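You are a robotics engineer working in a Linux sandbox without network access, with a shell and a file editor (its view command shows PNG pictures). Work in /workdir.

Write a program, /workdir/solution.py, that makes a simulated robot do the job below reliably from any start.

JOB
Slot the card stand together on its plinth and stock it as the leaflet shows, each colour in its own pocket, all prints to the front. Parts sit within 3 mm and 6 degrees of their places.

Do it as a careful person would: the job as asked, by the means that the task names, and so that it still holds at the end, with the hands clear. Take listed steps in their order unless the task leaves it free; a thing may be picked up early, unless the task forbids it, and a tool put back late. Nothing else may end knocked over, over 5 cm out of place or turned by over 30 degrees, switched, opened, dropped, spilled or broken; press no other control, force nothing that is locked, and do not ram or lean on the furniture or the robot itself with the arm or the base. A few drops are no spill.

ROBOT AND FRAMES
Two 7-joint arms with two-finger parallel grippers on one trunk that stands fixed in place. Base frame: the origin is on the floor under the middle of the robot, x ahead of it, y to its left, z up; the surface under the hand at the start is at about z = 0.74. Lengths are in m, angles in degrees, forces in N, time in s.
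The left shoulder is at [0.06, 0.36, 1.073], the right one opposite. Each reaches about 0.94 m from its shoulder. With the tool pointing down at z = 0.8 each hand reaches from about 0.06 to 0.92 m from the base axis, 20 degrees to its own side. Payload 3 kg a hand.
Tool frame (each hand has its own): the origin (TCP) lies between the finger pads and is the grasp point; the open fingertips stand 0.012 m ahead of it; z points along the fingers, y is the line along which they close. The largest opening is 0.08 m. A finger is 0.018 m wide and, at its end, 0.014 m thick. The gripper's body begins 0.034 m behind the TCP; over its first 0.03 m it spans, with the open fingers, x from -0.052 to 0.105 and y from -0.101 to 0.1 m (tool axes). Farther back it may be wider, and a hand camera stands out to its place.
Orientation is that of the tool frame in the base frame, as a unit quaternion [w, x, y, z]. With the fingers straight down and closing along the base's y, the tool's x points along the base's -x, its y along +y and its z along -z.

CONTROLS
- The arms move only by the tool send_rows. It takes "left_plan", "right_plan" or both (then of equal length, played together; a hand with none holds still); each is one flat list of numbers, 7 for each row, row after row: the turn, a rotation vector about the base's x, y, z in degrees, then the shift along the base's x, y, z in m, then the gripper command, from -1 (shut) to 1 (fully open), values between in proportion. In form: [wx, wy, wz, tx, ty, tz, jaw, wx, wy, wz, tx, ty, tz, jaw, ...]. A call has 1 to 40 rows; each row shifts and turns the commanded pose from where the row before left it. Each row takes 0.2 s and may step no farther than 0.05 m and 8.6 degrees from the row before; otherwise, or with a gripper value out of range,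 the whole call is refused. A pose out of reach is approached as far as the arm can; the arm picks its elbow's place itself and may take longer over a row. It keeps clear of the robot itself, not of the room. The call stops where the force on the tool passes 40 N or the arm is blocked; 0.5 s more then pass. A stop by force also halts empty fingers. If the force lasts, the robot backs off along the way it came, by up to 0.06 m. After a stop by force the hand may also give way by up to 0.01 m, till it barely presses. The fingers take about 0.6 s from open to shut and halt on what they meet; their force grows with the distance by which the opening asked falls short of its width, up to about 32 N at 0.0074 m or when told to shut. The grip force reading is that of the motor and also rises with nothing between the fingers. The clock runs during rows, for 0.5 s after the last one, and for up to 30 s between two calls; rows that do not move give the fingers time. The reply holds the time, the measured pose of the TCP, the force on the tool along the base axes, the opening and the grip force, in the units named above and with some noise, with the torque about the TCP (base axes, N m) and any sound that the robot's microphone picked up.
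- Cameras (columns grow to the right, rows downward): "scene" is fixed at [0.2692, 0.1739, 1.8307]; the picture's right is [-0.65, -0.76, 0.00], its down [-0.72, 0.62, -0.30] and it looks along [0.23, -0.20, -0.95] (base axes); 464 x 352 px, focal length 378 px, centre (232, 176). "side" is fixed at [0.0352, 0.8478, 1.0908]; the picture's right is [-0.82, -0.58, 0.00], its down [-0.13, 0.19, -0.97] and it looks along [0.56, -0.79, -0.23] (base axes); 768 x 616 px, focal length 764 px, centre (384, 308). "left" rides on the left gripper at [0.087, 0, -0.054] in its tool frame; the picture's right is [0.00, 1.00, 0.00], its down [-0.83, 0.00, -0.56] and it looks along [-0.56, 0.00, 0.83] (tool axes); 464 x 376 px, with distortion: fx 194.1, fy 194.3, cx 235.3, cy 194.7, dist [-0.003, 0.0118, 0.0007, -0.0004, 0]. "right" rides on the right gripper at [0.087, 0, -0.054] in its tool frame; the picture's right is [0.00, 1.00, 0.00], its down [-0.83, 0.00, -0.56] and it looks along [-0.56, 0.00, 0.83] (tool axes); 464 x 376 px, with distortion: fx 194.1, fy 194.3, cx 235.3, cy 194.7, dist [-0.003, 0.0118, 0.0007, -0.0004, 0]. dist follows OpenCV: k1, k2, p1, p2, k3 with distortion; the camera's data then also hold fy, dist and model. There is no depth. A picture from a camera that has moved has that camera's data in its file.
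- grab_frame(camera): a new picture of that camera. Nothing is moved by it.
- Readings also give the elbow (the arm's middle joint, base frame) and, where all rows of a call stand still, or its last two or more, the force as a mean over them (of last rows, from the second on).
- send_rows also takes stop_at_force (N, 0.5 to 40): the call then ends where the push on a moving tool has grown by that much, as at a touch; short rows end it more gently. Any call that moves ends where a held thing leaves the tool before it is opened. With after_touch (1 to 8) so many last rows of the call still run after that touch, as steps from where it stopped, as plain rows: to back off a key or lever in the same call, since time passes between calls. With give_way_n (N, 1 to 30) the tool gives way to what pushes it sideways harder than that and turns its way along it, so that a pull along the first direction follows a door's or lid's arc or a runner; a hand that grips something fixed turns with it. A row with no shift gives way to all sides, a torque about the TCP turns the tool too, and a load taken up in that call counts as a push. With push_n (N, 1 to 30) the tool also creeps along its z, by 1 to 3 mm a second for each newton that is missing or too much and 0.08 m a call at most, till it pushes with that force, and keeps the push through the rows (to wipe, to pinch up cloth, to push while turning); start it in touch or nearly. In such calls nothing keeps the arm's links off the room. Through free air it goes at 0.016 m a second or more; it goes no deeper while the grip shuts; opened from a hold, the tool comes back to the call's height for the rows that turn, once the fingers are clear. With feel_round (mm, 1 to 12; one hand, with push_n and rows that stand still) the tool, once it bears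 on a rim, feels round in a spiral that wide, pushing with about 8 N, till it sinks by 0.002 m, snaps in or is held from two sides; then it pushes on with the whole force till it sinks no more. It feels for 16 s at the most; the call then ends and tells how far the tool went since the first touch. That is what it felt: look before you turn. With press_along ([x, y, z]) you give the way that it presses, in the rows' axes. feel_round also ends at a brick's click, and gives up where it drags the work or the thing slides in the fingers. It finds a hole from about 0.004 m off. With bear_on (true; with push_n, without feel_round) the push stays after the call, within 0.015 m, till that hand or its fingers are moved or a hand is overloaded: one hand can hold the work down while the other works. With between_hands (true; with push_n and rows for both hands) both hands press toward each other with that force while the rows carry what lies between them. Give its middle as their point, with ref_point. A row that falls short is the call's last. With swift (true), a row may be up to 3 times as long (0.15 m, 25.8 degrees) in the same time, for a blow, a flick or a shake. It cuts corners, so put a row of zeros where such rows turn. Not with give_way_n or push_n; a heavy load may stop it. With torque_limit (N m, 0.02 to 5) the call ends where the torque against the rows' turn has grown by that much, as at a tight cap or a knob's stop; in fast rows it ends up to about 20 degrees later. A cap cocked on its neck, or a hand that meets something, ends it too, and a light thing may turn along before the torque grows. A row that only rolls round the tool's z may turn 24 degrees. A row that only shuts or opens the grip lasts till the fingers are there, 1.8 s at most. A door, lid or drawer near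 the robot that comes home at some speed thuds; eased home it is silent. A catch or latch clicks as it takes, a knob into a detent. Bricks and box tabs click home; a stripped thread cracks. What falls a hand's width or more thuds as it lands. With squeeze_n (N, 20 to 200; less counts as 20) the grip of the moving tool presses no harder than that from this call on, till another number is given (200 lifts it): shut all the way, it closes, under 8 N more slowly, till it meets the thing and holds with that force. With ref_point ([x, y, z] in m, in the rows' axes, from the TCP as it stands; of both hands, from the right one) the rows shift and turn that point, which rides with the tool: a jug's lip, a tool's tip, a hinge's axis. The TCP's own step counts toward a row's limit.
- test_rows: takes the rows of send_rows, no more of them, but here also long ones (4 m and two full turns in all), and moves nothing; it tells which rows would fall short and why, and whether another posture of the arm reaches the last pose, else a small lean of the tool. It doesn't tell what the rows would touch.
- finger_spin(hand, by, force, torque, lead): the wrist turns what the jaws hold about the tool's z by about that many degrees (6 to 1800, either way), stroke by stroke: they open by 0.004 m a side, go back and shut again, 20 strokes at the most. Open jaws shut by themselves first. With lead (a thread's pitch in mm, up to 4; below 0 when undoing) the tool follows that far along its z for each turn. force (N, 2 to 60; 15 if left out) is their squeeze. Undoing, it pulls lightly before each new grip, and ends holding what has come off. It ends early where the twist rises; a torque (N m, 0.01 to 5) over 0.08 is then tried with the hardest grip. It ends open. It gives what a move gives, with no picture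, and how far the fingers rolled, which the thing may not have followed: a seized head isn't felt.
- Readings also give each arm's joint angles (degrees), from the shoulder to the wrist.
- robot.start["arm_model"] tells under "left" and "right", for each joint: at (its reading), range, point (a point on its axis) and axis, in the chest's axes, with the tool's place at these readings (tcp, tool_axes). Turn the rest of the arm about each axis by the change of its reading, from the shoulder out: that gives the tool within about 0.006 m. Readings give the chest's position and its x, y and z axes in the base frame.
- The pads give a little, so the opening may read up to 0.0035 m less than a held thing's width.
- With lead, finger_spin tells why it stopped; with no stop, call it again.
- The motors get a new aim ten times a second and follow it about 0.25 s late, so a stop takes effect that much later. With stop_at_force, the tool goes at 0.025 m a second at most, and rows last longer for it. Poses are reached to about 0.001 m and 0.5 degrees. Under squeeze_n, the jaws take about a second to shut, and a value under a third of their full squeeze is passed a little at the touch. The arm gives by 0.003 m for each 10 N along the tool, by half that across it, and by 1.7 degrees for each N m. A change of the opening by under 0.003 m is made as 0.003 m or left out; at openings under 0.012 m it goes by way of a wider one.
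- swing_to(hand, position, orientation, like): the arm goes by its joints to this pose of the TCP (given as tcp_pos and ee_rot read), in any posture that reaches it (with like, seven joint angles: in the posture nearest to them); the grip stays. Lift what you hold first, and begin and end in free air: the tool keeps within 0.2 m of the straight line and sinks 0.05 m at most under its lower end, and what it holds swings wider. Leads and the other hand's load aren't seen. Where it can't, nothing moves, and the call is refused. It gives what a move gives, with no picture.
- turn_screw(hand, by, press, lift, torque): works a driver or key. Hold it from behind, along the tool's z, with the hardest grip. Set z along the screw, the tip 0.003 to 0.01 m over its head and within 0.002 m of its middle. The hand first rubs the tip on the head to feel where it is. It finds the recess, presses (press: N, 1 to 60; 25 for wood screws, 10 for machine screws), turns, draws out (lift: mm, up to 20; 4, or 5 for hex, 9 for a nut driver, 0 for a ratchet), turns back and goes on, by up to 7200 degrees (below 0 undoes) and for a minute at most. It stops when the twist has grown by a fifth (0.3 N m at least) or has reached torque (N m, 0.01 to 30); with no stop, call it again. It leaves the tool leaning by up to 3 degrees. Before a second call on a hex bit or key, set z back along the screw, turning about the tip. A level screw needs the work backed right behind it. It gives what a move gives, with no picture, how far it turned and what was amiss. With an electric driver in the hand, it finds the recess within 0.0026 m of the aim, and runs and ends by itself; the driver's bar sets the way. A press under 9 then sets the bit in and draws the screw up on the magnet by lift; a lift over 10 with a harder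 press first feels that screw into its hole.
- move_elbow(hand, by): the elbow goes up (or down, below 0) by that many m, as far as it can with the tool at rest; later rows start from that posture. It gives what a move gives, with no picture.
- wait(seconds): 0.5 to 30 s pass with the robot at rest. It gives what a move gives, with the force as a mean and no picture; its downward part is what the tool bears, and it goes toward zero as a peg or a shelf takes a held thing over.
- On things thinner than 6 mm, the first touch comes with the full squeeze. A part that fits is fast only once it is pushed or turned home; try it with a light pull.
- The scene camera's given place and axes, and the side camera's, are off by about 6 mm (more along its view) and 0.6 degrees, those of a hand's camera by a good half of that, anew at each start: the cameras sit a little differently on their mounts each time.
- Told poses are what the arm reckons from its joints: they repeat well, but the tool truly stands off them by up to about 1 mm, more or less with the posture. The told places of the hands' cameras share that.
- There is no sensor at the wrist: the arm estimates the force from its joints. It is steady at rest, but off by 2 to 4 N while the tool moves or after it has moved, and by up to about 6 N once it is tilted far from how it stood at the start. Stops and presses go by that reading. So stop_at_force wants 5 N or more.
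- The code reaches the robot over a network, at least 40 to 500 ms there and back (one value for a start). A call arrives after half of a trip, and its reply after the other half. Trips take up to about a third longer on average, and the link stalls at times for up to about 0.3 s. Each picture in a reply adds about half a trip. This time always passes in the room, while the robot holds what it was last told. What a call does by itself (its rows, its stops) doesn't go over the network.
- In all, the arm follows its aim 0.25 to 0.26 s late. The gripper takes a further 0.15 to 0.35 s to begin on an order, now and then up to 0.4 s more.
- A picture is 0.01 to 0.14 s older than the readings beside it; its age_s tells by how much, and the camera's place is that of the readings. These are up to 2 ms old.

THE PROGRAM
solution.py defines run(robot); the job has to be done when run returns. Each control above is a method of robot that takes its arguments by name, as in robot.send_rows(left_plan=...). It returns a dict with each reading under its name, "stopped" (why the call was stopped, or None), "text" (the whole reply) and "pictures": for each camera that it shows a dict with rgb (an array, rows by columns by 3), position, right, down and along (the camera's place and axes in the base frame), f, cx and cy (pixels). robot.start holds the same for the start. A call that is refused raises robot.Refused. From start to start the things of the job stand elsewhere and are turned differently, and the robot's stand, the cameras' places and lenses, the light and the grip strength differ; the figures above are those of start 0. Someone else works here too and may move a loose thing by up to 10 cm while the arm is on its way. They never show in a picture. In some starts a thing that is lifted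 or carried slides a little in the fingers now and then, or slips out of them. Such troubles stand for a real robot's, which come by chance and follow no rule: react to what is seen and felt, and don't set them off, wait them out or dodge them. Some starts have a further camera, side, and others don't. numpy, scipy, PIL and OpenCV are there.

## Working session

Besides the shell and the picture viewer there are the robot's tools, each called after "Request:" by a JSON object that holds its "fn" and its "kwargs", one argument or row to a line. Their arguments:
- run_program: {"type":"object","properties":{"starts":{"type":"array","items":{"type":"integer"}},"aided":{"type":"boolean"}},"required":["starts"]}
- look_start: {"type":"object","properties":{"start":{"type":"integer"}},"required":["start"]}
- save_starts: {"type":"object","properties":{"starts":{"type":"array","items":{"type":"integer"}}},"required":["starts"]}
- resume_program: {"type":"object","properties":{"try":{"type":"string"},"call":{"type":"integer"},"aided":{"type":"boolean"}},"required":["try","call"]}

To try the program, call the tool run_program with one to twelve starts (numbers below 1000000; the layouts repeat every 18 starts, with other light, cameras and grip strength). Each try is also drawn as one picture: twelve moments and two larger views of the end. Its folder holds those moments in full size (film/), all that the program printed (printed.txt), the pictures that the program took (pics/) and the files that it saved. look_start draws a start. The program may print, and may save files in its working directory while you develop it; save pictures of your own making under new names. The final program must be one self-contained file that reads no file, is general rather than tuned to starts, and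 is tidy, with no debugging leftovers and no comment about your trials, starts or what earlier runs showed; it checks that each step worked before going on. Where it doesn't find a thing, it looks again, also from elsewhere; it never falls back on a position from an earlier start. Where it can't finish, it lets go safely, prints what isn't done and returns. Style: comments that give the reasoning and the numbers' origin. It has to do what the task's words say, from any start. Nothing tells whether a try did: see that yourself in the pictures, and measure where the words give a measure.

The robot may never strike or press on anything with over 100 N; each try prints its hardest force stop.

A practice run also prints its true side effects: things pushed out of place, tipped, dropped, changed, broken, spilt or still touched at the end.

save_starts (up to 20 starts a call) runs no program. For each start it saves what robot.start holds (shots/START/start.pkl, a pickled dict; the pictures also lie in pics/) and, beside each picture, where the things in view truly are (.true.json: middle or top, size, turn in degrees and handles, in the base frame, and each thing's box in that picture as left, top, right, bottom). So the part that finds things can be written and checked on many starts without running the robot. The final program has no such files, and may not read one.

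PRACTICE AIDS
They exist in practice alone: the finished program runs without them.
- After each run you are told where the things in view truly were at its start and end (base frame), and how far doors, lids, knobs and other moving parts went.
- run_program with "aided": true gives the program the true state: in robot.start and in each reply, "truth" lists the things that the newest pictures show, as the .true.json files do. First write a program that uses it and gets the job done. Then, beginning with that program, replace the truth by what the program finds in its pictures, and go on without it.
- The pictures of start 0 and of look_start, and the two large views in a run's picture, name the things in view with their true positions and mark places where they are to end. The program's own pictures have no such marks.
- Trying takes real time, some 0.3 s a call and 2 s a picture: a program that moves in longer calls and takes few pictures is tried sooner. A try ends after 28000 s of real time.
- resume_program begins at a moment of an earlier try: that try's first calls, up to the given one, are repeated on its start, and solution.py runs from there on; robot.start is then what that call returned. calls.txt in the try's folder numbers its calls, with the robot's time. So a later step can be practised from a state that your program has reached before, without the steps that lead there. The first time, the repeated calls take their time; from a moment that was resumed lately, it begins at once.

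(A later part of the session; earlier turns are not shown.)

```bash
cd /workdir && sed -n 38,122p src/e_find.py
```

```text
    return Pattern(*[(points[part], normals[part], table)
                     for part, table in zip((~front, front & ~label, label), tables)])


def flat_patch(boxes, pitch, table, cut=()):
    """The face y = 0 of boxes on the leaflet, given as [x0, x1, z0, z1] in mm."""
    points, normals = Shape(*[[[a, b, 0, 1, c, d] for a, b, c, d in rows] for rows in (boxes, cut)]).skin(pitch)
    front = normals[:, 1] < 0
    return points[front], normals[front], table


def leaflet_pattern():
    """The bottom row of the leaflet: the finished stand on the left, the map on the right."""
    plan, cells, stand = [63, 141, 11, 80], [70, 133, 29, 69], [-122, -82, 22, 68]
    return Pattern(flat_patch([plan], 7, merits("wood", worth=2), [cells]),
                   flat_patch([cells], 7, merits(*PACK_COLOURS, worth=3)),
                   flat_patch([stand], 10, merits(*PACK_COLOURS, "wood", "teal", "dark", "mat", "brown")),
                   flat_patch([[-200, 200, 5, 90]], 16, merits("white", worth=0.3), [plan, [-140, -65, 5, 90]]))


def rack_pattern(parts):
    """The base's bare rim, and the top 20 mm of each part, which its neighbours do not hide."""
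    points, normals = RACK.skin(16)
    rim = (normals[:, 2] > 0) & ((abs(points[:, 0]) > 0.1) | (points[:, 1] < -0.1))
    patches = [(points[rim], normals[rim], merits("brown"))]
    for part in parts:
        points, normals = part.shape.skin(20)
        top = points[:, 2] > part.shape.high[2] - (60 if part.shape is CHEEK else 20) * MM
        patches.append((put(part.local, points[top]), normals[top] @ part.local[:3, :3].T, merits(part.colour)))
    return Pattern(*patches)


class Evidence:
    """Views in which the robot and the things already known no longer count."""

    def __init__(self, views, known=(), colour=None):
        self.views, self.kinds, self.maps = views, [], {}
        for view in views:
            kinds, robot = view.kinds.copy(), view.cover(view.robot)
            for thing in known:
                own = view.shows(thing.colour, "white", "pale", "other", "dark") | (thing.shape is LEAFLET)
                kinds[view.cover(Solids([(thing.shape.hull, thing.T)])) & own] = HIDDEN
            if colour in PACK_COLOURS:
                framed = self._framed((kinds == NAMES.index(colour)) & ~robot)
                kinds[framed & ~view.shows(*PACK_COLOURS, "mat")] = NAMES.index("print")
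            elif colour == "white":
                framed = self._framed(view.shows("mat")) | self._framed(view.shows("brown"))
                kinds[framed & view.shows("white", "pale") & (kinds != HIDDEN)] = NAMES.index("print")
            kinds[robot] = HIDDEN
            self.kinds.append(kinds)

    @staticmethod
    def _framed(mask):
        """The convex hulls of the mask's patches, with gaps of up to 6 pixels bridged."""
        framed = np.zeros(mask.shape, np.uint8)
        count, patches = cv2.connectedComponents(cv2.dilate(np.uint8(mask), np.ones((7, 7))))
        for i in np.nonzero(np.bincount(patches[mask], minlength=count) > 40)[0]:
            cv2.fillConvexPoly(framed, cv2.convexHull(cv2.findNonZero(np.uint8(mask & (patches == i)))), 1)
        return framed > 0

    def match(self, pattern, poses, blur):
        """For each pose, the area (m2) that bears the pattern out, less the area against it."""
        key = pattern.tables, blur
        if key not in self.maps:
            self.maps[key] = [np.stack([cv2.GaussianBlur(np.float32(table)[kinds], (0, 0), blur)
                                        for table in pattern.tables]) for kinds in self.kinds]
        gain = np.zeros(len(poses))
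        for view, layers in zip(self.views, self.maps[key]):
            C = (view.base.T @ poses).astype(np.float32)
            points = C[:, :3, :3] @ pattern.points.T + C[:, :3, 3:]
            facing = -((C[:, :3, :3] @ pattern.normals.T) * points).sum(1) / np.sqrt((points ** 2).sum(1))
            depth = np.maximum(points[:, 2], 0.01)
            u, v = [(points[:, a] / depth * view.focal[a] + view.centre[a] + 0.5).astype(np.int32) for a in (0, 1)]
            inside = (u >= 0) & (u < view.size[0]) & (v >= 0) & (v < view.size[1]) & (facing > 0)
            gain += (layers[pattern.layer, v * inside, u * inside] * facing * inside).sum(1)
        return gain

    def share(self, pattern, T):
        """Of the area that says something, the net share for the pattern; and that area per view."""
        either = copy.copy(pattern)
        either.tables = tuple(tuple(map(abs, table)) for table in pattern.tables)
        area = self.match(either, T[None], 0.7)[0]
        return self.match(pattern, T[None], 0.7)[0] / max(area, 1e-9), area / len(self.views)

    def likely_places(self, colours, region, height, count):
```

```bash
cd /workdir && cat src/f_arm.py src/g_cell.py src/h_plan.py
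```

```text
# ---------------------------------------------------------------- moving one arm

class Trouble(Exception):
    """A step did not work out; the text says how."""


class NoWay(Trouble):
    """An arm cannot get somewhere; it has touched nothing in trying."""


class Arm(Link):
    """Keeps the commanded pose of one hand, since rows are steps from that pose."""

    parent = None

    def __init__(self, robot, name, readings):
        self.robot, self.name, self.readings = robot, name, readings
        chest = pose(readings["chest position"], np.array(readings["chest axes"]).T)
        self.model = Kinematics(robot.start["arm_model"][name], chest)
        self.aim = self.tool
        self.opening = round(self.gap)  # asked, in mm
        self.width = 0                  # of the part that it took last, in mm
        self.lifted = np.zeros(3)       # where "down" was in the tool frame as it took that part
        self.mount = Mount()

    @property
    def tool(self):
        w, x, y, z = self.readings[self.name + "_ee_rot"]
        return pose(self.readings[self.name + "_tcp_pos"], Rotation.from_quat([x, y, z, w]).as_matrix())

    local = tool

    @property
    def joints(self):
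        return np.array(self.readings[self.name + "_joint angles"]) * DEG

    @property
    def gap(self):
        return self.readings[self.name + "_finger_gap"] / MM

    @property
    def holds(self):
        """The pads give, so the opening reads up to 3.5 mm less than the part's width."""
        return -3.5 < self.gap - self.width < 2

    def rows(self, poses, **options):
        """One row for each pose. Returns whether a touch that was asked for ended them."""
        for first in range(0, len(poses), 40):
            plan, passed = [], [self.aim]
            for T in poses[first:first + 40]:
                # The robot rounds rows to four decimals; the aim follows the rounded steps.
                spin = Rotation.from_matrix(T[:3, :3] @ self.aim[:3, :3].T).as_rotvec(degrees=True).round(4)
                step = (T[:3, 3] - self.aim[:3, 3]).round(4)
                self.aim = pose(self.aim[:3, 3] + step,
                                Rotation.from_rotvec(spin, degrees=True).as_matrix() @ self.aim[:3, :3])
                passed.append(self.aim)
                plan += [*spin, *step, min(self.opening / 40 - 1, 1)]
            reply = self.robot.send_rows(**{self.name + "_plan": [float(v) for v in plan]}, **options)
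            self.readings.update(reply)
            why = reply["stopped"] or ""
            if "as much as was asked" in why:
                # After a touch the aim lies on the rows' line, after other stops at the tool.
                line = [between(A, B, s) for A, B in zip(passed, passed[1:]) for s in np.linspace(0, 1, 21)]
                self.aim = min(line, key=lambda T: np.hypot(*apart(T, self.tool))) if "line" in why else self.tool
                return True
            if why or any("out of reach" in key for key in reply):
                self.aim = self.tool
                raise self._trouble(why)
        return False

    def _trouble(self, why):
        return Trouble(why.split(";")[0]) if why else NoWay(f"the {self.name} hand cannot get there")

    def line(self, *goals, step=30, **options):
        """Straight through the goals, at `step` mm and at most 8 degrees a row."""
        poses, here = [], self.aim
        for goal in goals:
            mm, degrees = apart(here, goal)
            count = int(max(mm / step, degrees / min(8, step))) + 1
            poses += [between(here, goal, (i + 1) / count) for i in range(count)]
            here = goal
        return self.rows(poses, **options)

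    def jaws(self, opening, **options):
        self.opening = opening
        self.rows([self.aim], **options)

    def swing(self, goal, posture):
        """By the joints to a pose. Says whether the robot took that on."""
        x, y, z, w = Rotation.from_matrix(goal[:3, :3]).as_quat()
        try:
            reply = self.robot.swing_to(hand=self.name, position=goal[:3, 3].tolist(),
                                        orientation=[float(v) for v in (w, x, y, z)],
                                        like=(posture / DEG).tolist())
        except self.robot.Refused:
            return False
        self.readings.update(reply)
        self.aim = goal
        if reply["stopped"] or max(apart(goal, self.tool)) > 4:
            self.aim = self.tool
            raise self._trouble(reply["stopped"])
        return True
# ---------------------------------------------------------------- moving and looking with both arms

TABLE_BOX = boxes_mm([[200, 2000, -2000, 2000, 0, TABLE / MM]])
CAMERA_BOX = boxes_mm([[-30, 30] * 3])
OWN_PALM = boxes_mm([[-44, 30, -101, 101, -60, -32]])  # what a hand's camera sees of its palm


def hand_boxes(gap):
    return np.r_[PALM, finger_boxes(gap)]


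def back(T, mm):
    """The tool drawn back along its fingers."""
    return T @ shift(z=-mm)


def viewing(point, yaw, tilt, distance, aside=12):
    """The tool pose whose camera has the point `aside` degrees off its axis, clear of the fingers."""
    tool = turn("z", yaw) @ turn("y", tilt) @ DOWN
    sight = (tool @ CAMERA @ turn("x", aside))[:3, 2]
    return pose(point - sight * distance - put(tool, CAMERA[:3, 3])) @ tool


@functools.lru_cache(maxsize=None)
def viewings(distance):
    """Tool poses that look at the origin. From a tilt of 30 degrees on the camera looks away from
    its own hand, and so gets close to things that the other hand is busy with."""
    return np.array([viewing(np.zeros(3), yaw, tilt, distance + more, aside) for yaw in range(-180, 180, 20)
                     for tilt, aside in ((-30, 10), (-15, 12), (0, 12), (15, 12), (30, 22), (45, 24), (57, 24))
                     for more in (0, 0.03, 0.06, 0.1, 0.14, 0.19)])


def in_picture(tools, points):
    """For each tool pose, which points its camera has in view past the open fingers."""
    local = np.einsum("nji,nmj->nmi", tools[:, :3, :3], points - tools[:, None, :3, 3])
    x, y, z = np.moveaxis(put(inv(CAMERA), local), -1, 0)
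    own = Solids([(np.r_[OWN_PALM, finger_boxes(80)], np.eye(4))]).hide(local.reshape(-1, 3), CAMERA[:3, 3])
    return (abs(x) < 1.05 * z) & (abs(y) < 0.85 * z) & ~own.reshape(z.shape)  # the lens less a margin


class Cell:
    """The robot in its scene."""

    def __init__(self, robot):
        self.robot, self.readings, self.scene = robot, dict(robot.start), Scene()
        self.left, self.right = self.arms = [Arm(robot, name, self.readings) for name in HANDS]
        self.unseen = 0  # mm: how tall a thing can be that has not been found yet
        self.fixtures = [(CAMERA_BOX, pose(picture["position"]))
                         for name, picture in robot.start["pictures"].items() if name not in HANDS]
        self.parking = {arm: self._parking(arm) for arm in self.arms}
        self.parked = {arm: arm.model.solve(self.parking[arm])[0][0] for arm in self.arms}

    def _parking(self, arm):
        """Swung out to its own side, as far as the fixed cameras leave room."""
        for swing in (65, 55, 45, 35):
            tool = pose([*arm.model.points[0, :2], 1.1]) @ turn("z", swing * arm.model.side) @ shift(400) @ DOWN
            if self.room_to_things(arm, arm.model.solve(tool)[0], Solids(self.fixtures))[0] > 30:
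                break
        return tool

    def other(self, arm):
        return self.left if arm is self.right else self.right

    def load(self, arm):
        return next((thing for thing in self.scene.things if thing.parent is arm), None)

    def obstacles(self, *but):
        standing = [thing for thing in self.scene.known(*but) if thing.parent not in self.arms]
        return Solids([(TABLE_BOX, shift(z=self.unseen)), *self.fixtures]
                      + [(thing.shape.boxes, thing.T) for thing in standing])

    def room_to_things(self, arm, postures, obstacles):
        """How far (mm) the arm, its hand and its load stay from the obstacles."""
        tools, load = arm.model.chain(postures)[0], self.load(arm)
        balls, radii = arm.model.balls(postures)
        room = np.minimum(obstacles.clearance(hand_boxes(arm.gap if load else 80), tools),
                          (obstacles.to_points(balls).min(2) - radii).min(1))
        return (np.minimum(room, obstacles.clearance(load.shape.hull, tools @ load.local)) if load else room) / MM

    def room_between(self, arm, postures, other_posture):
        """How far (mm) the arm in each posture stays from the other arm in one posture, beyond
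        the 40 mm that the robot itself insists on."""
        other, load = self.other(arm), self.load(arm)
        tools, other_tool = arm.model.chain(postures)[0], other.model.chain(other_posture)[0][0]
        balls, radii = arm.model.balls(postures)
        other_balls = other.model.balls(other_posture)[0][0]
        other_hand = Solids([(hand_boxes(80), other_tool)] + [
            (thing.shape.hull, other_tool @ thing.local) for thing in self.scene.things if thing.parent is other])
        seen_from_tool = np.einsum("nji,nbj->nbi", tools[:, :3, :3], other_balls - tools[:, None, :3, 3])
        rooms = [(np.linalg.norm(balls[:, :, None] - other_balls, axis=3) - radii[:, None] - radii).min((1, 2)),
                 (other_hand.to_points(balls).min(2) - radii).min(1),
                 (Solids([(hand_boxes(80), np.eye(4))]).to_points(seen_from_tool).min(2) - radii).min(1),
                 other_hand.clearance(hand_boxes(80), tools, 0.08)]
        if load:
            rooms.append(other_hand.clearance(load.shape.hull, tools @ load.local) + 0.03)
        return np.min(rooms, 0) / MM - 40

    def _route(self, arm, goal, posture):
        """Up, across by the joints, and down again, as low as is clear: two postures, or None."""
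        lifts = np.array([0, 25, 55, 90, 130, 180, 240])
        obstacles, other_posture, ends = self.obstacles(), self.other(arm).joints, []
        for T, seed in ((arm.aim, arm.joints), (goal, posture)):
            postures, reach = arm.model.solve([raised(T, lift) for lift in lifts], seed)
            free = (reach > 0) & (self.room_between(arm, postures, other_posture) > 0) | (lifts == 0)
            ends.append(postures[:np.argmin(np.r_[free, False])])
        for i, j in sorted(np.ndindex(len(ends[0]), len(ends[1])), key=lambda ij: sum(lifts[list(ij)])):
            shares = np.linspace(0, 1, int(abs(ends[0][i] - ends[1][j]).max() / (2 * DEG)) + 5)
            path = ends[0][i] + (ends[1][j] - ends[0][i]) * shares[:, None]
            # The joints lag unevenly at speed, so the way needs more room than its ends.
            tcp = arm.model.chain(path)[0][:, :3, 3]
            away = np.linalg.norm(tcp[:, None] - tcp[[0, -1]], axis=2).min(1) / MM
            needed = np.minimum(8 + away / 4, 25)
            to_other = self.room_between(arm, path, other_posture)
            if ((self.room_to_things(arm, path, obstacles) > needed).all()
                    and (to_other > np.minimum(needed - 20, to_other[0] - 3 + away / 4)).all()):
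                return raised(arm.aim, lifts[i]), path, raised(goal, lifts[j])
        return None

    def _swing(self, arm, path, goal):
        """swing_to keeps to the direct way only if that strays little, so long ways are halved."""
        tools = arm.model.chain(path)[0]
        tcp, half = tools[:, :3, 3], len(path) // 2
        stray = np.linalg.norm(tcp - np.linspace(tcp[0], tcp[-1], len(tcp)), axis=1).max()
        if len(path) > 8 and (stray > 0.12 or tcp[:, 2].min() < tcp[[0, -1], 2].min() - 0.03):
            self._swing(arm, path[:half + 1], tools[half])
            self._swing(arm, path[half:], goal)
        elif not arm.swing(goal, path[-1]):
            # swing_to keeps farther from the other arm's base than rows do.
            arm.line(*tools[3:-1:3], goal, step=40)

    def go(self, arm, goal, posture=None):
        """Through free air to a pose, in a posture near the given one. Says whether there was a way."""
        postures, reach = arm.model.solve(goal, posture)
        route = reach[0] > 0 and self._route(arm, goal, postures[0])
        if not route:
            return False
        up, path, above = route
        try:
            if apart(arm.aim, up)[0] > 1:
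                arm.line(up, step=40)
            self._swing(arm, path, above)
            if apart(above, goal)[0] > 1:
                arm.line(goal, step=40)
        except NoWay:
            return False
        return True

    def go_round(self, arm, goal, posture=None):
        return self.go(arm, goal, posture) or (self.go(arm, self.ready(arm)) and self.go(arm, goal, posture))

    def travel(self, arm, goal, onward=None):
        """Like go, but if need be the other arm makes way, and this one goes by open space.
        The posture is one from which the arm can go straight on to `onward`, and up again."""
        other, onward = self.other(arm), goal if onward is None else onward
        posture = arm.model.solve(onward)[0][0]
        ahead = arm.model.solve([goal, onward, raised(onward, 130)], posture)[0]
        if self.room_between(arm, ahead, other.joints).min() > 15 and self.go(arm, goal, posture):
            return
        if not self.is_parked(other):
            self.go_round(other, self.parking[other])
        if not self.go_round(arm, goal, posture):
            raise NoWay(f"there is no free way for the {arm.name} hand")

    @staticmethod
    def ready(arm):
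        return pose([0.45, 0.36 * arm.model.side, 1.1]) @ DOWN

    def is_parked(self, arm):
        return apart(arm.tool, self.parking[arm])[0] < 20

    def park(self, arm):
        if not self.is_parked(arm):
            self.travel(arm, self.parking[arm])

    def shoot(self, arm):
        """A picture from a hand's camera."""
        other, wider = self.other(arm), np.array([-2, 2]) * MM
        balls, radii = other.model.balls(other.joints)
        robot = Solids([(np.r_[OWN_PALM, finger_boxes(arm.gap) + wider], arm.tool),
                        (hand_boxes(other.gap) + 1.5 * wider, other.tool)]
                       + [(np.tile([-0.8 * r, 0.8 * r], (1, 3, 1)), pose(p)) for p, r in zip(balls[0], radii)])
        return View(self.robot.grab_frame(camera=arm.name)["pictures"][arm.name], arm.mount, robot)

    def viewpoints(self, arm, points, distance, merit=None, beside=()):
        """Tool poses to see the points from, the best first. `merit` rates the directions from
        them to the camera, and `beside` lists postures that the other arm is going to take."""
        middle = points.mean(0)
        tools = pose(middle) @ viewings(distance)
        postures, reach = arm.model.solve(tools)
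        obstacles, some = self.obstacles(), np.nonzero(reach > 8)[0]
        if len(some):
            some = some[self.room_to_things(arm, postures[some], obstacles) > 22]
        for posture in [*beside, self.parked[self.other(arm)]]:
            if len(some):
                some = some[self.room_between(arm, postures[some], posture) > 5]
        hiding = [obstacles] + [Solids([(hand_boxes(30), T)]) for posture in beside[:1]
                                for T in self.other(arm).model.chain(posture)[0]]
        scores = []
        for i, seen in zip(some, in_picture(tools[some], points)):
            sight = put(tools[i], CAMERA[:3, 3]) - middle
            seen &= ~np.any([solids.hide(points, middle + sight) for solids in hiding], 0)
            effort = abs(postures[i] - arm.joints).max() / np.pi + max(0, 25 - reach[i]) / 50
            scores.append(2 * seen.mean() - 5 * np.linalg.norm(sight) - 0.4 * effort
                          + (merit(sight / np.linalg.norm(sight)) if merit else 0))
        return tools[some[np.argsort(scores)[::-1]]]

    def look_at(self, arm, points, distance, merit=None, beside=()):
        """A picture of the points. With `beside`, the other arm is busy and stays where it is."""
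        for rank, tool in enumerate(self.viewpoints(arm, points, distance, merit, beside)[:40]):
            try:
                if rank == 0 and not len(beside):
                    self.travel(arm, tool)
                elif not (self.go_round if rank % 8 == 7 else self.go)(arm, tool):
                    continue
            except NoWay:
                continue
            if arm.opening < 80 and not self.load(arm):
                arm.jaws(80)
            return self.shoot(arm)
        raise NoWay(f"the {arm.name} camera cannot get a view")

    def look_round(self, arm, points, distance, count, merit=lambda d: 0):
        """Several views, from directions as far apart as the arm allows."""
        views, sights = [], []

        def novelty(d):
            return merit(d) + 1.5 * min([np.linalg.norm(d - sight) for sight in sights] + [0.9])

        for _ in range(count):
            views.append(self.look_at(arm, points, distance, novelty))
            sight = views[-1].eye - points.mean(0)
            sights.append(sight / np.linalg.norm(sight))
        return views


def outline(thing, T=None):
    """Points just off a thing's surface, to judge how much of it a camera would see."""
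    points, normals = thing.shape.skin(45)
    return put(thing.T if T is None else T, points + np.sign(normals) * MM)


# ---------------------------------------------------------------- choosing grasps

Grasp = collections.namedtuple("Grasp", "T width cost")  # the tool in the part's frame; mm
Move = collections.namedtuple("Move", "cost arm grasp goal opening release")
STEEP = np.cos(63 * DEG)  # tilted farther from straight down, the wrist comes near the table


@functools.lru_cache(maxsize=None)
def grasps_for(shape):
    """Ways to hold a part. The fingers close along its x or y axis, and lean about that axis.
    The pads reach 12 mm past the TCP, so a TCP level with an edge still has 12 mm of hold."""
    top = shape.high[2] / MM
    if shape is CHEEK:  # by the third step, the nearest to its middle that the palm allows
        ways = [("x", 5, (0, 36, STEP_TOP[3] - depth), lean, abs(lean) / 20 - depth / 20)
                for depth in (12, 7) for lean in (0, 15, -15, 30, -30)]
    elif shape is SIGN:  # by its ends, as a hand round its faces would foul the boards
        ways = [("x", 70, (0, 0, top - depth), lean, abs(lean) / 60 - depth / 20)
                for depth in (10, 6, 2) for lean in (0, 15, -15, 25, -25, 35, -35, 45, -45)]
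    elif shape is SHELF:  # by its divider
        ways = [("x", 5, (0, 0, top - depth), lean, abs(lean) / 60 - depth / 20)
                for depth in (12, 7, 2) for lean in (0, 12, -12, 22, -22, 32, -32)]
    elif shape is PACK:  # by its faces, or else across its 76 mm, which the jaws just clear
        ways = [("y", 24, (x, 0, z), lean, abs(x) / 60 + max(abs(z) - 38, 0) / 25)
                for x in (0, 14, -14, 28, -28) for z in (49.5, 44, 37, 25, 0, -25, -37)
                for lean in range(-165, 181, 15)]
        ways += [("x", 76, (0, y, z), lean, 1 + abs(y) / 12 + abs(z) / 80)
                 for y in (0, 5, -5, 9, -9, 13, -13, 16, -16) for z in (40, 25, 0, -25, -40)
                 for lean in range(-165, 181, 15)]
    else:
        ways = [("y", 5, (x, 0, top - depth), lean, abs(x) / 25 + abs(lean) / 20 - depth / 20)
                for depth in (11, 7, 4, 1, -1) for x in (0, 30, -30, 60, -60) for lean in (0, 15, -15)]
    grasps = [Grasp(shift(*point) @ turn(axis, lean) @ turn("z", flip + 90 * (axis == "x")) @ DOWN, width, cost)
              for axis, width, point, lean, cost in ways for flip in (0, 180)]
    room = Solids([(shape.boxes, np.eye(4))]).clearance(PALM, [grasp.T for grasp in grasps])
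    return [grasp for grasp, mm in zip(grasps, room / MM) if mm > 4]


def seats():
    """Where the flat parts and the shelves belong, in the plinth's frame and in the leaflet's
    order, and then the six pockets."""
    level = [z - SLOT_DEPTH for z in STEP_TOP[1:4]]
    rows = [CHEEK_Y + (a + b) / 2 for a, b in zip(NOTCH_Y, NOTCH_Y[1:])]
    return ([shift(x, CHEEK_Y, -SLOT_DEPTH) for x in (CHEEK_X, -CHEEK_X)]
            + [shift(0, CHEEK_Y + y, floor - BOARD_NOTCH - SLOT_DEPTH) for y, floor in zip(NOTCH_Y, NOTCH_FLOOR)]
            + [shift(0, y, z) for y, z in zip(rows, level)] + [shift(0, SIGN_Y, -SLOT_DEPTH)]
            + [shift(x, y, z + 55) for y, z in zip(rows, level) for x in (-44, 44)])
```

```bash
cd /workdir && cat src/i_watch.py
```

```text
# ---------------------------------------------------------------- knowing where things are

# Places on the table (x, y to the arm's own side) and the tool's tilt for each. Seen from 0.44 m
# they cover all that the arms reach, and every place there from several sides.
SWEEP = ((0.45, 0.1, 5), (0.67, 0.02, 0), (0.71, 0.2, 15), (0.67, 0.48, 15), (0.46, 0.36, 8), (0.34, 0.45, 25))
ON_TABLE = spread((10, 10, 0), (0, 0, 3))  # a thing that lies flat, roughly placed
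IN_RACK = spread((0.8, 0.8, 0.3), 0.4)     # the play between the rack's posts
MOUNT = spread(4, 0.5)                     # a hand camera's told place, from the task
STAND = spread(0.4, 0.06)                  # the arm's own error, from posture to posture
STAND_PLAY = spread((1.5, 1.5, 0.3), (0.05, 0.05, 0.7))  # the loose plinth, from look to look


def seat_play(thing):
    """How far a part that rests in its place can be off, by the room round it."""
    if thing.shape is PACK:
        return spread((2, 2, 0.05), (1, 0.5, 1.5))
    return spread((1.5 if thing.shape is SHELF else 0.4, 0.4, 0.05), 0.5)


class StandMoved(Trouble):
    """The plinth is not where it was last measured."""


class Watch(Cell):
    """Finds the things and keeps track of them."""

    stock = None  # the packs, in the order of the pockets

    def sweep(self, yaw):
        views = []
        for arm in self.arms[::-1]:
            self.park(self.other(arm))
            for x, y, tilt in SWEEP:
                tool = viewing(np.array([x, y * arm.model.side, TABLE]), yaw, tilt, 0.44)
                with contextlib.suppress(NoWay):
                    if arm.model.solve(tool)[1][0] > 0:
                        self.travel(arm, tool)
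                        views.append(self.shoot(arm))
        return views

    def calibrate(self, views):
        """Fits the plinth and the cameras' true places on the hands to close views from all sides."""
        plinth, scene = self.scene.plinth, self.scene.known()
        free = {plinth: ON_TABLE, **{arm.mount: MOUNT for arm in self.arms}}
        trials, guess = [], plinth.local
        for yaw in (0, 90, 180, 270):  # close views settle which side is the front
            for link in free:
                link.local = guess @ turn("z", yaw) if link is plinth else np.eye(4)
            sight = fit(views, [plinth], free, scene, (14, 12, 10, 8, 8, 6, 6, 4, 4, 3, 2, 1.5))
            trials.append((sight[plinth][0], yaw, [link.local for link in free]))
        for link, local in zip(free, max(trials)[2]):
            link.local = local
        free.update({plinth: spread(0.5, 0.1), **{view.stand: STAND for view in views}})
        if fit(views, [plinth], free, scene, (2, 1.5, 1.5))[plinth][0] < 0.7:
            raise Trouble("the plinth is not where it was first seen")

    def survey(self, yaw):
        """Finds everything anew, with the cameras turned by `yaw` for the first look round."""
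        scene = self.scene = Scene()
        self.unseen = 270  # the leaflet
        views = self.sweep(yaw)
        if not (scene.find_plinth(views) and scene.find_leaflet(views)):
            raise Trouble("the plinth or the leaflet is not in sight")
        self.unseen = 120  # a cheek in the rack
        close = []
        for arm in self.arms:
            self.park(self.other(arm))
            close += self.look_round(arm, outline(scene.plinth), 0.21, 4)
        self.calibrate(close)
        views += close
        if not scene.find_rack(views):
            raise Trouble("the rack is not in sight")
        for thing in scene.packs + scene.shelves:
            if not scene.find_loose(thing, views):
                views += self.sweep(yaw + 40)
                if not scene.find_loose(thing, views):
                    raise Trouble(f"the {thing.name} is not in sight")
        scene.find_tray(views)
        scene.find_leaflet(views)
        self.unseen = 0
        close = self.look_round(self.arm_for(scene.rack.T[:3, 3]), outline(scene.rack), 0.3, 2)
        # All things in all views at once pin the cameras down better than the plinth alone does.
        bases = [scene.plinth, scene.rack, *scene.shelves, *scene.packs]
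        fit(views + close, bases + scene.racked,
            {**dict.fromkeys(bases, spread((3, 3, 0.3), (0.05, 0.05, 1.5))), **{arm.mount: MOUNT for arm in self.arms},
             **{view.stand: STAND for view in views + close}}, scene.known())
        self.stock = scene.read_map(views) or self.read_map_closely()
        return views

    def read_map_closely(self):
        leaflet = self.scene.leaflet
        cells = put(leaflet.T, np.array([[x, -1, z] for x, z in MAP_CELLS]) * MM)
        views = self.look_round(self.arm_for(cells[0]), cells, 0.25, 3)
        stock = self.scene.find_leaflet(views) and self.scene.read_map(views)
        if not stock:
            raise Trouble("the leaflet's map cannot be read")
        return stock

    def still_there(self, thing, views, play, enough=0.55, refit=True):
        """Fits a thing, with what rides on it, near its last pose. Says whether it is there,
        or None if the views show too little of it to tell."""
        before = thing.local
        sight = fit(views, self.scene.family(thing), {thing: play}, self.scene.known()).values()
        there = share_of(sight) > enough if sum(count for _, count in sight) >= 25 else None
        if not (there and refit):
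            thing.local = before
        return there

    def best_guess(self, thing, views, play, rivals, rival_play):
        """Fits a part from its pose and from rival ones. A rival has to do clearly better,
        since labels, creases and shadows bear out some of a wrong pose too."""
        def share(guess, room):
            thing.local = guess
            return fit(views, [thing], {thing: room}, self.scene.known(), (4, 3, 1.5))[thing][0]

        to_beat, best = share(thing.local, play) + 0.13, thing.local
        for rival in rivals if to_beat < 1 else ():
            now = share(rival, rival_play)
            if now > to_beat:
                to_beat, best = now, thing.local
        thing.local = best

    def find_in_seat(self, thing, views):
        """A flat part may hang on its slot's rim; a shelf or a pack may have been pushed along."""
        offsets = [shift(z=10.5)] if thing in self.scene.racked else [shift(5), shift(-5)]
        self.best_guess(thing, views, seat_play(thing), [T @ thing.local for T in offsets], seat_play(thing))

    def loose_things(self):
        return [thing for thing in self.scene.shelves + self.scene.packs + self.scene.racked
                if thing.local is not None and thing.parent is None]

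    def arm_for(self, place):
        """The arm to look at a place: the one on that side, unless it has a part in its hand."""
        near = self.left if place[1] > 0.1 else self.right
        return self.other(near) if self.load(near) else near

    def look_about(self, place, distance):
        """Three views of the table round a place, from above anything that may stand there."""
        around = np.insert(grid(place[:2, None] + [-0.1, 0.11], 0.05), 2, TABLE + 0.04, axis=2)
        self.unseen = 120
        try:
            return self.look_round(self.arm_for(place), around.reshape(-1, 3), distance, 3)
        finally:
            self.unseen = 0

    @staticmethod
    def lose(thing):
        if thing.local is not None:
            thing.last, thing.local, thing.parent, thing.read = thing.T, None, None, False

    def search(self, thing):
        """Finds a thing that has left its place: first close by, then all over the table."""
        self.lose(thing)
        place = put(thing.last, thing.shape.middle)
        for distance in (0.3, 0.22):
            views = self.look_about(place, distance)
            if self.fell_home(thing, views) or self.scene.find_loose(
                    thing, views, place[:2, None] + [-0.16, 0.16], (0.02, 0.06, 0.1, 0.15)):
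                return
        if not any(self.scene.find_loose(thing, self.sweep(yaw), heights=(0.03, 0.08)) for yaw in (0, 40)):
            raise Trouble(f"the {thing.name} is not to be found")

    def fell_home(self, thing, views):
        """Among parts of its own colour only its edges show a part, so its seat is tried by those."""
        plinth = self.scene.plinth
        if thing.seat is not None and np.linalg.norm((plinth.T @ thing.seat - thing.last)[:2, 3]) < 0.03:
            thing.local, thing.parent = thing.seat, plinth
            self.find_in_seat(thing, views)
            if self.still_there(thing, views, seat_play(thing), 0.7) and self.scene.colour_fits(thing, views):
                return True
            thing.local, thing.parent = None, None
        return False

    def search_base(self, base):
        """Finds the plinth or the rack anew, and says whether it has moved."""
        before = base.T
        if not any(self.scene.find_base(base, self.look_about(before[:3, 3], distance)) for distance in (0.34, 0.42)):
            raise Trouble(f"the {base.name} is not to be found")
        return max(apart(before, base.T)) > 1.2

    def review(self, views, *but):
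        """Someone may have moved things: looks for each that the views miss in its place."""
        for thing in self.loose_things():
            if thing not in but and self.still_there(thing, views, spread(2, 2), refit=False) is False:
                self.inspect(thing, self.arm_for(thing.T[:3, 3]))

    def play_of(self, thing, mm):
        """How far a part may be from where it was last seen: `mm` if nothing holds it."""
        if thing.parent is self.scene.rack:
            return IN_RACK
        return seat_play(thing) if thing.parent else spread(mm, mm)

    def inspect(self, thing, arm):
        """Close views of a thing, and its pose from them."""
        for attempt in range(3):
            if thing in self.scene.racked:
                # Seen edge-on, a flat part would not show where it stands along its slot.
                normal = thing.T[:3, 0 if thing.shape is CHEEK else 1]
                views = self.look_round(arm, outline(thing), 0.2, 1 if thing.parent and not attempt else 2,
                                        lambda d: min(abs(d @ normal), 0.5))
            else:
                views = self.look_round(arm, outline(thing), 0.18, 2)
            if self.still_there(thing, views, self.play_of(thing, 4)) and self.scene.colour_fits(thing, views):
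                return views + (self.read_label(thing, arm, views) if thing.shape is PACK else [])
            if attempt or not (thing.parent and self.search_base(thing.parent)):
                self.search(thing)
        raise Trouble(f"the {thing.name} does not show clearly")

    def read_label(self, pack, arm, views):
        """Settles which way round a pack is, if need be with more views, which it returns."""
        self.scene.read_print(pack, views)
        more = []
        while not pack.read and len(more) < 2 and pack.T[2, 1] < 0.5:  # no view gets under a pack
            front = -pack.T[:3, 1]
            marks = put(pack.T, np.array([[x, -14, z] for x in (-15, 15) for z in (-30, 22, 38)]) * MM)
            more.append(self.look_at(arm, marks, 0.15 + 0.04 * len(more), lambda d: 3 * min(d @ front, 0.75)))
            self.still_there(pack, views + more, spread(1, 1))
            self.scene.read_print(pack, views + more)
        return more
```

```bash
cd /workdir && sed -n 1,330p src/j_job.py
```

```text
# ---------------------------------------------------------------- handling the parts

STAND_OFF = 55  # mm before a grasp; no part reaches more than 30 mm past the TCP toward the palm
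TOUCH = 9       # N; the force reading strays by 4 N, one way or the other as the arm turns back
HOME = 7.5      # mm; a part that hangs on an edge is at least 10 mm too high
# Where a part meets an edge it is tapped down at these offsets (mm, across and along its slot).
# A slot leaves 0.4 mm on either side, and the pictures are good to 1 mm, at worst to 3 mm.
RIM_TAPS = ((0.8, 0), (-0.8, 0), (0, 0), (1.6, 0), (-1.6, 0), (0, 1), (0, -1), (0.8, 1), (-0.8, -1),
            (0.8, -1), (-0.8, 1), (2.4, 0), (-2.4, 0))
NOTCH_TAPS = tuple((0, side * along) for along in (0.9, 1.8, 2.7, 3.6, 0.4, 1.3, 2.2) for side in (1, -1))


class Hands(Watch):
    """Picks parts up, sets them down and fits them into the stand."""

    def __init__(self, robot):
        super().__init__(robot)
        self.setbacks = []  # arms and tool poses that could not be reached

    def approach(self, arm, before, tool):
        try:
            self.travel(arm, before, tool)
        except NoWay:
            self.setbacks.append((arm, tool))
            raise

    def pick(self, thing, move, views):
        arm, grasp = move.arm, move.grasp
        self.approach(arm, back(thing.T @ grasp.T, STAND_OFF), thing.T @ grasp.T)
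        view = self.shoot(arm)
        play = self.play_of(thing, 1.5)
        if (self.still_there(thing, [view], play, refit=False) is False
                or not self.still_there(thing, views + [view], play)):
            raise Trouble(f"the {thing.name} has been moved")
        tool = thing.T @ grasp.T
        arm.jaws(move.opening)
        self.setbacks.append((arm, tool))  # until the grasp has worked
        arm.line(back(tool, 40))
        if arm.line(tool, step=5, stop_at_force=TOUCH):
            raise Trouble(f"the fingers met something at the {thing.name}")
        # Packs are cartons and get the softest grip; the rest is solid and needs a firm one.
        arm.width = grasp.width
        arm.jaws(0, squeeze_n=20 if thing.shape is PACK else 200)
        if not arm.holds:
            raise Trouble(f"the fingers missed the {thing.name}")
        self.setbacks.pop()
        thing.local, thing.parent, arm.lifted = inv(grasp.T), arm, -tool[2, :3]
        arm.line(raised(arm.aim, 40), step=10)
        self.check_hold(thing)

    @staticmethod
    def check_hold(thing):
        if not thing.parent.holds:
            raise Trouble(f"the {thing.name} has slipped out")

    def recover(self):
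        """After a trouble: notes what has left the hands, and takes them up and clear."""
        for arm in self.arms:
            load = self.load(arm)
            # The robot may report a slip only now, as a stop of the first move.
            with contextlib.suppress(Trouble):
                if load and not arm.holds:
                    self.lose(load)
                    arm.jaws(min(arm.width + 10, 80))
                    arm.line(raised(arm.aim, 50), step=15)
                elif self.room_to_things(arm, arm.joints, self.obstacles())[0] > 12:
                    continue
                elif load:
                    lifts = [raised(arm.aim, mm) for mm in range(10, 140, 10)]
                    room = self.room_to_things(arm, arm.model.solve(lifts, arm.joints)[0], self.obstacles())
                    arm.line(lifts[np.argmax(room > 12)], step=8)
                else:
                    arm.jaws(max(arm.opening, min(arm.gap + 10, 80)))
                    arm.line(back(arm.aim, STAND_OFF), step=10)

    @staticmethod
    def grip_play(thing, height=0.03):
        """The pads fix a part across the fingers; between them it can shift and turn. Its height
        keeps to the guess, since one rim of a 5 mm edge is easily taken for the other."""
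        across, upward = abs(thing.local[1, :3]) > 0.7, abs(thing.T[2, :3]) > 0.7
        # Of the sign little more than its foot shows, which cannot tell a shift from a tilt.
        mm, degrees = (0.7, 0.05) if thing.shape is SIGN else (2.5, 3)
        return spread(np.select([across, upward], [0.4, height], mm), np.where(across, degrees, 0.25))

    def find_in_hand(self, thing, views):
        """A part can slide in the fingers by more than a fit spans, the way its weight pulls now
        or did when it was lifted, and it can turn between the pads."""
        arm, slides = thing.parent, [turn("y", 7), turn("y", -7)]
        for down in np.unique(np.round([-arm.tool[2, :3], arm.lifted], 1), axis=0):
            slides += [shift(*down * [mm, 0, mm]) for mm in (5.5, 11, 16.5, -5.5)]
        self.best_guess(thing, views, self.grip_play(thing),
                        [slide @ thing.local for slide in slides], self.grip_play(thing, 1))

    def measure(self, thing, arms):
        """Fits the stand and a part at it to a picture from each hand, the one that holds first."""
        plinth, views = self.scene.plinth, [self.shoot(arm) for arm in arms]
        held = thing.parent in self.arms
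        seated = [part for part in self.scene.family(plinth) if part is not plinth and part is not thing]
        before = {part: part.local for part in seated + [plinth]}
        free = {plinth: STAND_PLAY, thing: self.grip_play(thing) if held else seat_play(thing),
                **{view.stand: spread(1, 0.15) for view in views[1:]},
                **{part: spread(0.3, 0.2) for part in seated}}
        sight = fit(views, [plinth, thing] + seated, free, self.scene.known())
        if sight[thing][0] < 0.85:
            (self.find_in_hand if held else self.find_in_seat)(thing, views)
            sight = fit(views, [plinth, thing] + seated, free, self.scene.known(), (2, 1.5, 1.5))
        for part in seated:
            part.local = before[part]
        if share_of([sight[part] for part in before]) < 0.55:
            plinth.local = before[plinth]
            raise StandMoved("the stand is not as it was")
        if sight[thing][0] < 0.5:
            raise Trouble(f"the {thing.name} is not as it should be")
        return views

    def heights(self, thing, goal):
        """How far (mm) above its seat a part clears all of the stand, and the rim of its slot."""
        plinth, lifts = self.scene.plinth, np.arange(0, 130)
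        stand = solids_of(self.scene.family(plinth))
        over = stand.clearance(thing.shape.boxes, [plinth.T @ shift(0, 0, lift) @ goal for lift in lifts])
        aside = stand.clearance(thing.shape.boxes, [plinth.T @ shift(2, -4.5, lift) @ goal for lift in lifts])
        return lifts[np.argmax(over > 6 * MM)], lifts[np.argmax(aside > 0)]

    def post_watcher(self, thing, tools):
        """The holding hand sees the part edge-on; the other one looks across its fingers.
        Returns the arms whose cameras see the part."""
        arm, across = thing.parent, tools[0][:3, 1]
        marks = outline(thing, tools[0] @ thing.local)
        far_out = abs((marks - marks.mean(0)) @ np.cross(across, [0, 0, 1]))
        try:
            self.look_at(self.other(arm), marks[far_out >= np.median(far_out)], 0.18,
                         lambda d: 2 * min(abs(d @ across), 0.65), arm.model.solve(tools, arm.joints)[0])
        except NoWay:
            return [arm]
        return [arm, self.other(arm)]

    @staticmethod
    def lower(arm, tool):
        """Down till the part bears on something, which should be at this pose of the tool.
        The arm gives by 3 mm before the force tells. Says whether it did."""
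        if arm.line(raised(tool, -7), step=2, stop_at_force=TOUCH):
            return True
        arm.line(tool)
        return False

    def tap_in(self, thing, taps, depth):
        """Taps a part that has met an edge down at one offset after another, till it sinks."""
        arm = thing.parent
        stuck, (along, across) = arm.aim, self.scene.plinth.T[:3, :2].T
        if thing.shape is CHEEK:
            along, across = across, along
        for a, b in taps:
            spot = pose((a * across + b * along) * MM) @ stuck
            arm.line(raised(arm.aim, 4), raised(spot, 4), raised(spot, 2))
            self.lower(arm, raised(spot, -depth))
            if arm.tool[2, 3] < stuck[2, 3] - 4 * MM:
                break

    def insert(self, thing, move):
        arm, plinth = move.arm, self.scene.plinth
        goal = inv(plinth.T) @ move.goal
        clear, rim = self.heights(thing, goal)
        foot = np.array([thing.shape.low, thing.shape.low * [-1, -1, 1]])  # two opposite corners
        nudge = np.zeros(3)

        def tool(up, rearward=0.0):
            return plinth.T @ shift(0, rearward, up) @ goal @ pose(nudge) @ inv(thing.local)

        def errors():
            return put(inv(plinth.T @ goal) @ thing.T, foot) - foot

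        def height():
            return errors()[:, 2].max() / MM

        self.approach(arm, tool(max(clear + 15, 100)), tool(0))
        self.check_hold(thing)
        if self.still_there(plinth, [self.shoot(arm)], spread((2, 2, 1), (0.1, 0.1, 1)), refit=False) is False:
            raise StandMoved("the stand has been moved")
        arm.line(tool(clear + 15))
        arms = self.post_watcher(thing, [tool(rim), tool(0), tool(clear + 15), back(tool(0), STAND_OFF)])
        self.measure(thing, arms)
        # Risers and boards behind a part rise higher than those before it, so it first keeps shy of them.
        arm.line(tool(clear + 10, -1.5))
        if arm.line(tool(rim + 8, -1.5), step=4, stop_at_force=TOUCH):
            arm.line(raised(arm.aim, 6))
        for _ in range(4):
            self.measure(thing, arms)
            arm.line(tool(height()), tool(height() - 1.5))
            if not self.lower(arm, tool(0)) or height() > 2.5:
                self.measure(thing, arms)
            tilt = np.diff(errors()[:, 2])[0]
            if thing.shape is PACK:
                # A pack has 3.5 mm of room on either side, and turns in its soft grip on what it meets.
                nudge[0] -= np.clip(tilt, -2.5 * MM, 2.5 * MM)
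            elif abs(tilt) < 4 * MM:
                # A board first enters the cheeks' notches, and then its own have to meet the cheeks.
                if height() > (BOARD_NOTCH + 7 if thing in self.scene.boards else HOME):
                    self.tap_in(thing, RIM_TAPS, height())
                if thing in self.scene.boards and HOME < height() < BOARD_NOTCH + 7:
                    self.tap_in(thing, NOTCH_TAPS, height())
            if height() < HOME:
                break
            arm.line(raised(arm.aim, max(rim + 8 - errors()[:, 2].min() / MM, 6)), step=5)
        else:
            raise Trouble(f"the {thing.name} does not go in")
        # Let go, it sinks straight down and stands level; a slot leaves it no play to speak of.
        settled = goal @ pose(errors().mean(0) * [1, 1, 0] * (thing not in self.scene.racked))
        self.let_go(thing, move, plinth)
        thing.local = settled
        self.measure(thing, arms)

    def set_down(self, thing, move):
        arm = move.arm

        def tool(up):
            return raised(move.goal, up) @ inv(thing.local)

        self.approach(arm, tool(25), tool(0))
        self.check_hold(thing)
        # A flat part stands only if it is put down within 3 degrees of upright; that takes two views.
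        if thing in self.scene.racked:
            arms = self.post_watcher(thing, [tool(25), tool(0), back(tool(0), STAND_OFF)])
            if len(arms) == 2:
                self.find_in_hand(thing, [self.shoot(each) for each in arms])
        else:
            self.find_in_hand(thing, [self.shoot(arm)])
        arm.line(tool(12))
        if not self.lower(arm, tool(0)):
            self.lower(arm, tool(-8))
        self.let_go(thing, move, None)

    def let_go(self, thing, move, base):
        self.check_hold(thing)
        move.arm.jaws(move.release)
        thing.attach(base)
        move.arm.line(back(move.arm.aim, STAND_OFF), step=15)


# ---------------------------------------------------------------- planning the moves

# In the plinth's frame: what the finished stand takes up, and where the hands work at it.
STAND_SPACE = boxes_mm([[-104, 104, -92, 92, 1, 200]])
WORK_SPACE = boxes_mm([[-150, 150, -270, 110, -16, 200]])


class Planner(Hands):
    """Works out which arm is to move which part, by which grasp, and where to."""

    def rate(self, arm, tools, widths, obstacles, plays):
        """For tool poses round a part: a cost (infinite if the hand cannot come, open and lift there)
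        and the best opening, which exceeds the part's width by one of the `plays`."""
        costs, openings = np.full(len(tools), np.inf), np.zeros(len(tools))
        steep = -tools[:, 2, 2] > STEEP
        for width, play in itertools.product(np.unique(widths), plays):
            opening, some = min(width + play, 80), np.nonzero(steep & (widths == width))[0]
            room = np.full(len(some), 40.0)
            for stage in (lambda T: T, lambda T: back(T, 18), lambda T: back(T, 45), lambda T: raised(T, 30)):
                if len(some):
                    room = np.minimum(room, obstacles.clearance(hand_boxes(opening), stage(tools[some]), 0.012) / MM)
                    some, room = some[room > 1], room[room > 1]
            cost = 3 / room + 3 / (opening - width)
            better = cost < costs[some]
            costs[some[better]], openings[some[better]] = cost[better], opening
        some = np.nonzero(costs < np.inf)[0]
        if len(some):
            postures, reach = arm.model.solve(tools[some])
            balls, radii = arm.model.balls(postures)
            free = (obstacles.to_points(balls).min(2) - radii).min(1) > 0.01
            # Rows go well only near the usual posture: on the arm's own side, the elbow up.
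            across = -arm.model.side * tools[some, 1, 3]
            odd = 8 * np.maximum(across - 0.15, 0) + np.maximum(abs(postures[:, 2]) / DEG - 25, 0) / 15
            for stage in (back(tools[some], STAND_OFF), raised(tools[some], 100)):
                postures, there = arm.model.solve(stage, postures)
                reach = np.minimum(reach, there)
                if (across > 0.1).any():
                    free &= self.room_between(arm, postures, self.parked[self.other(arm)]) > 10
            effort = 6 / np.maximum(reach, 3) + 1.5 * (1 + tools[some, 2, 2]) + odd
            costs[some] += np.where(free & (reach > 3), effort, np.inf)
        for tool in (tool for which, tool in self.setbacks if which is arm):
            costs += 4 * np.exp(-np.linalg.norm((tools - tool)[:, :3] * [3, 3, 3, 30], axis=(1, 2)))
        return costs, openings

    def moves(self, arm, thing, start, goals, obstacles):
        """The moves of a part from `start` to one of the goals in one grasp, the best first.
        Without a start, the arm has the part in its hand."""
        if start is None:
            grasps = [Grasp(inv(thing.local), arm.width, 0)] * (thing.parent is arm)
        else:
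            grasps = grasps_for(thing.shape)
        holds, widths = np.array([g.T for g in grasps]).reshape(-1, 4, 4), np.array([g.width for g in grasps])
        goals = np.asarray(goals)
        suits = (-(goals[:, None, 2, :3] * holds[:, :3, 2]).sum(2) > STEEP).any(0)
        costs, openings = np.where(suits, [g.cost for g in grasps], np.inf), np.zeros(len(grasps))
        if start is not None:
            more, openings[suits] = self.rate(arm, start @ holds[suits], widths[suits], obstacles, (18, 10, 6))
            costs[suits] += more
        best = [i for i in np.argsort(costs)[:max(3000 // len(goals), 24)] if costs[i] < np.inf]
        if not best:
            return []
        pairs = np.array(list(itertools.product(best, range(len(goals)))))
        more, releases = self.rate(arm, goals[pairs[:, 1]] @ holds[pairs[:, 0]], widths[pairs[:, 0]], obstacles, (10, 6))
        total = costs[pairs[:, 0]] + more
        return [Move(total[k], arm, grasps[pairs[k, 0]], goals[pairs[k, 1]], openings[pairs[k, 0]], releases[k])
                for k in np.argsort(total)[:200] if total[k] < np.inf]

    def options(self, thing, start, goals, obstacles):
        """For each goal that one grasp can reach, the best move of either arm; the best first."""
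        best = {}
        for move in sorted((m for arm in self.arms for m in self.moves(arm, thing, start, goals, obstacles)),
                           key=lambda move: move.cost):
            best.setdefault(move.goal.tobytes(), move)
        return list(best.values())

    def spots(self, thing):
        """Places with much room round them, on the tray or on the table between the things."""
        scene = self.scene
        bases = [base for base in (scene.tray, scene.rack, scene.plinth) if base.local is not None]
        hull = cv2.convexHull(np.float32(np.concatenate([put(b.T, b.shape.corners)[:, :2] for b in bases])))
        places = np.array([[x, y, TABLE + 0.01] for x, y in grid(Scene.REGION, 0.015).reshape(-1, 2)
                           if cv2.pointPolygonTest(hull, (x, y), True) > 0.03])
        room = np.minimum(solids_of(scene.known(thing, scene.tray)).to_points(places).min(1),
                          Solids([(WORK_SPACE, scene.plinth.T)]).to_points(places).min(1) + 0.04)
        inside = self.on_tray(places)
        places[:, 2] = TABLE + TRAY.high[2] * (inside > 0)
        score = np.where(abs(inside) > 0.03, np.minimum(room, 0.15) + 0.3 * np.minimum(abs(inside), 0.07), 0)
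        chosen = []
        while len(chosen) < 4 and score.max() > 0.06:
            chosen.append(places[score.argmax()])
            score[np.linalg.norm(places - chosen[-1], axis=1) < 0.09] = 0
        return chosen
```

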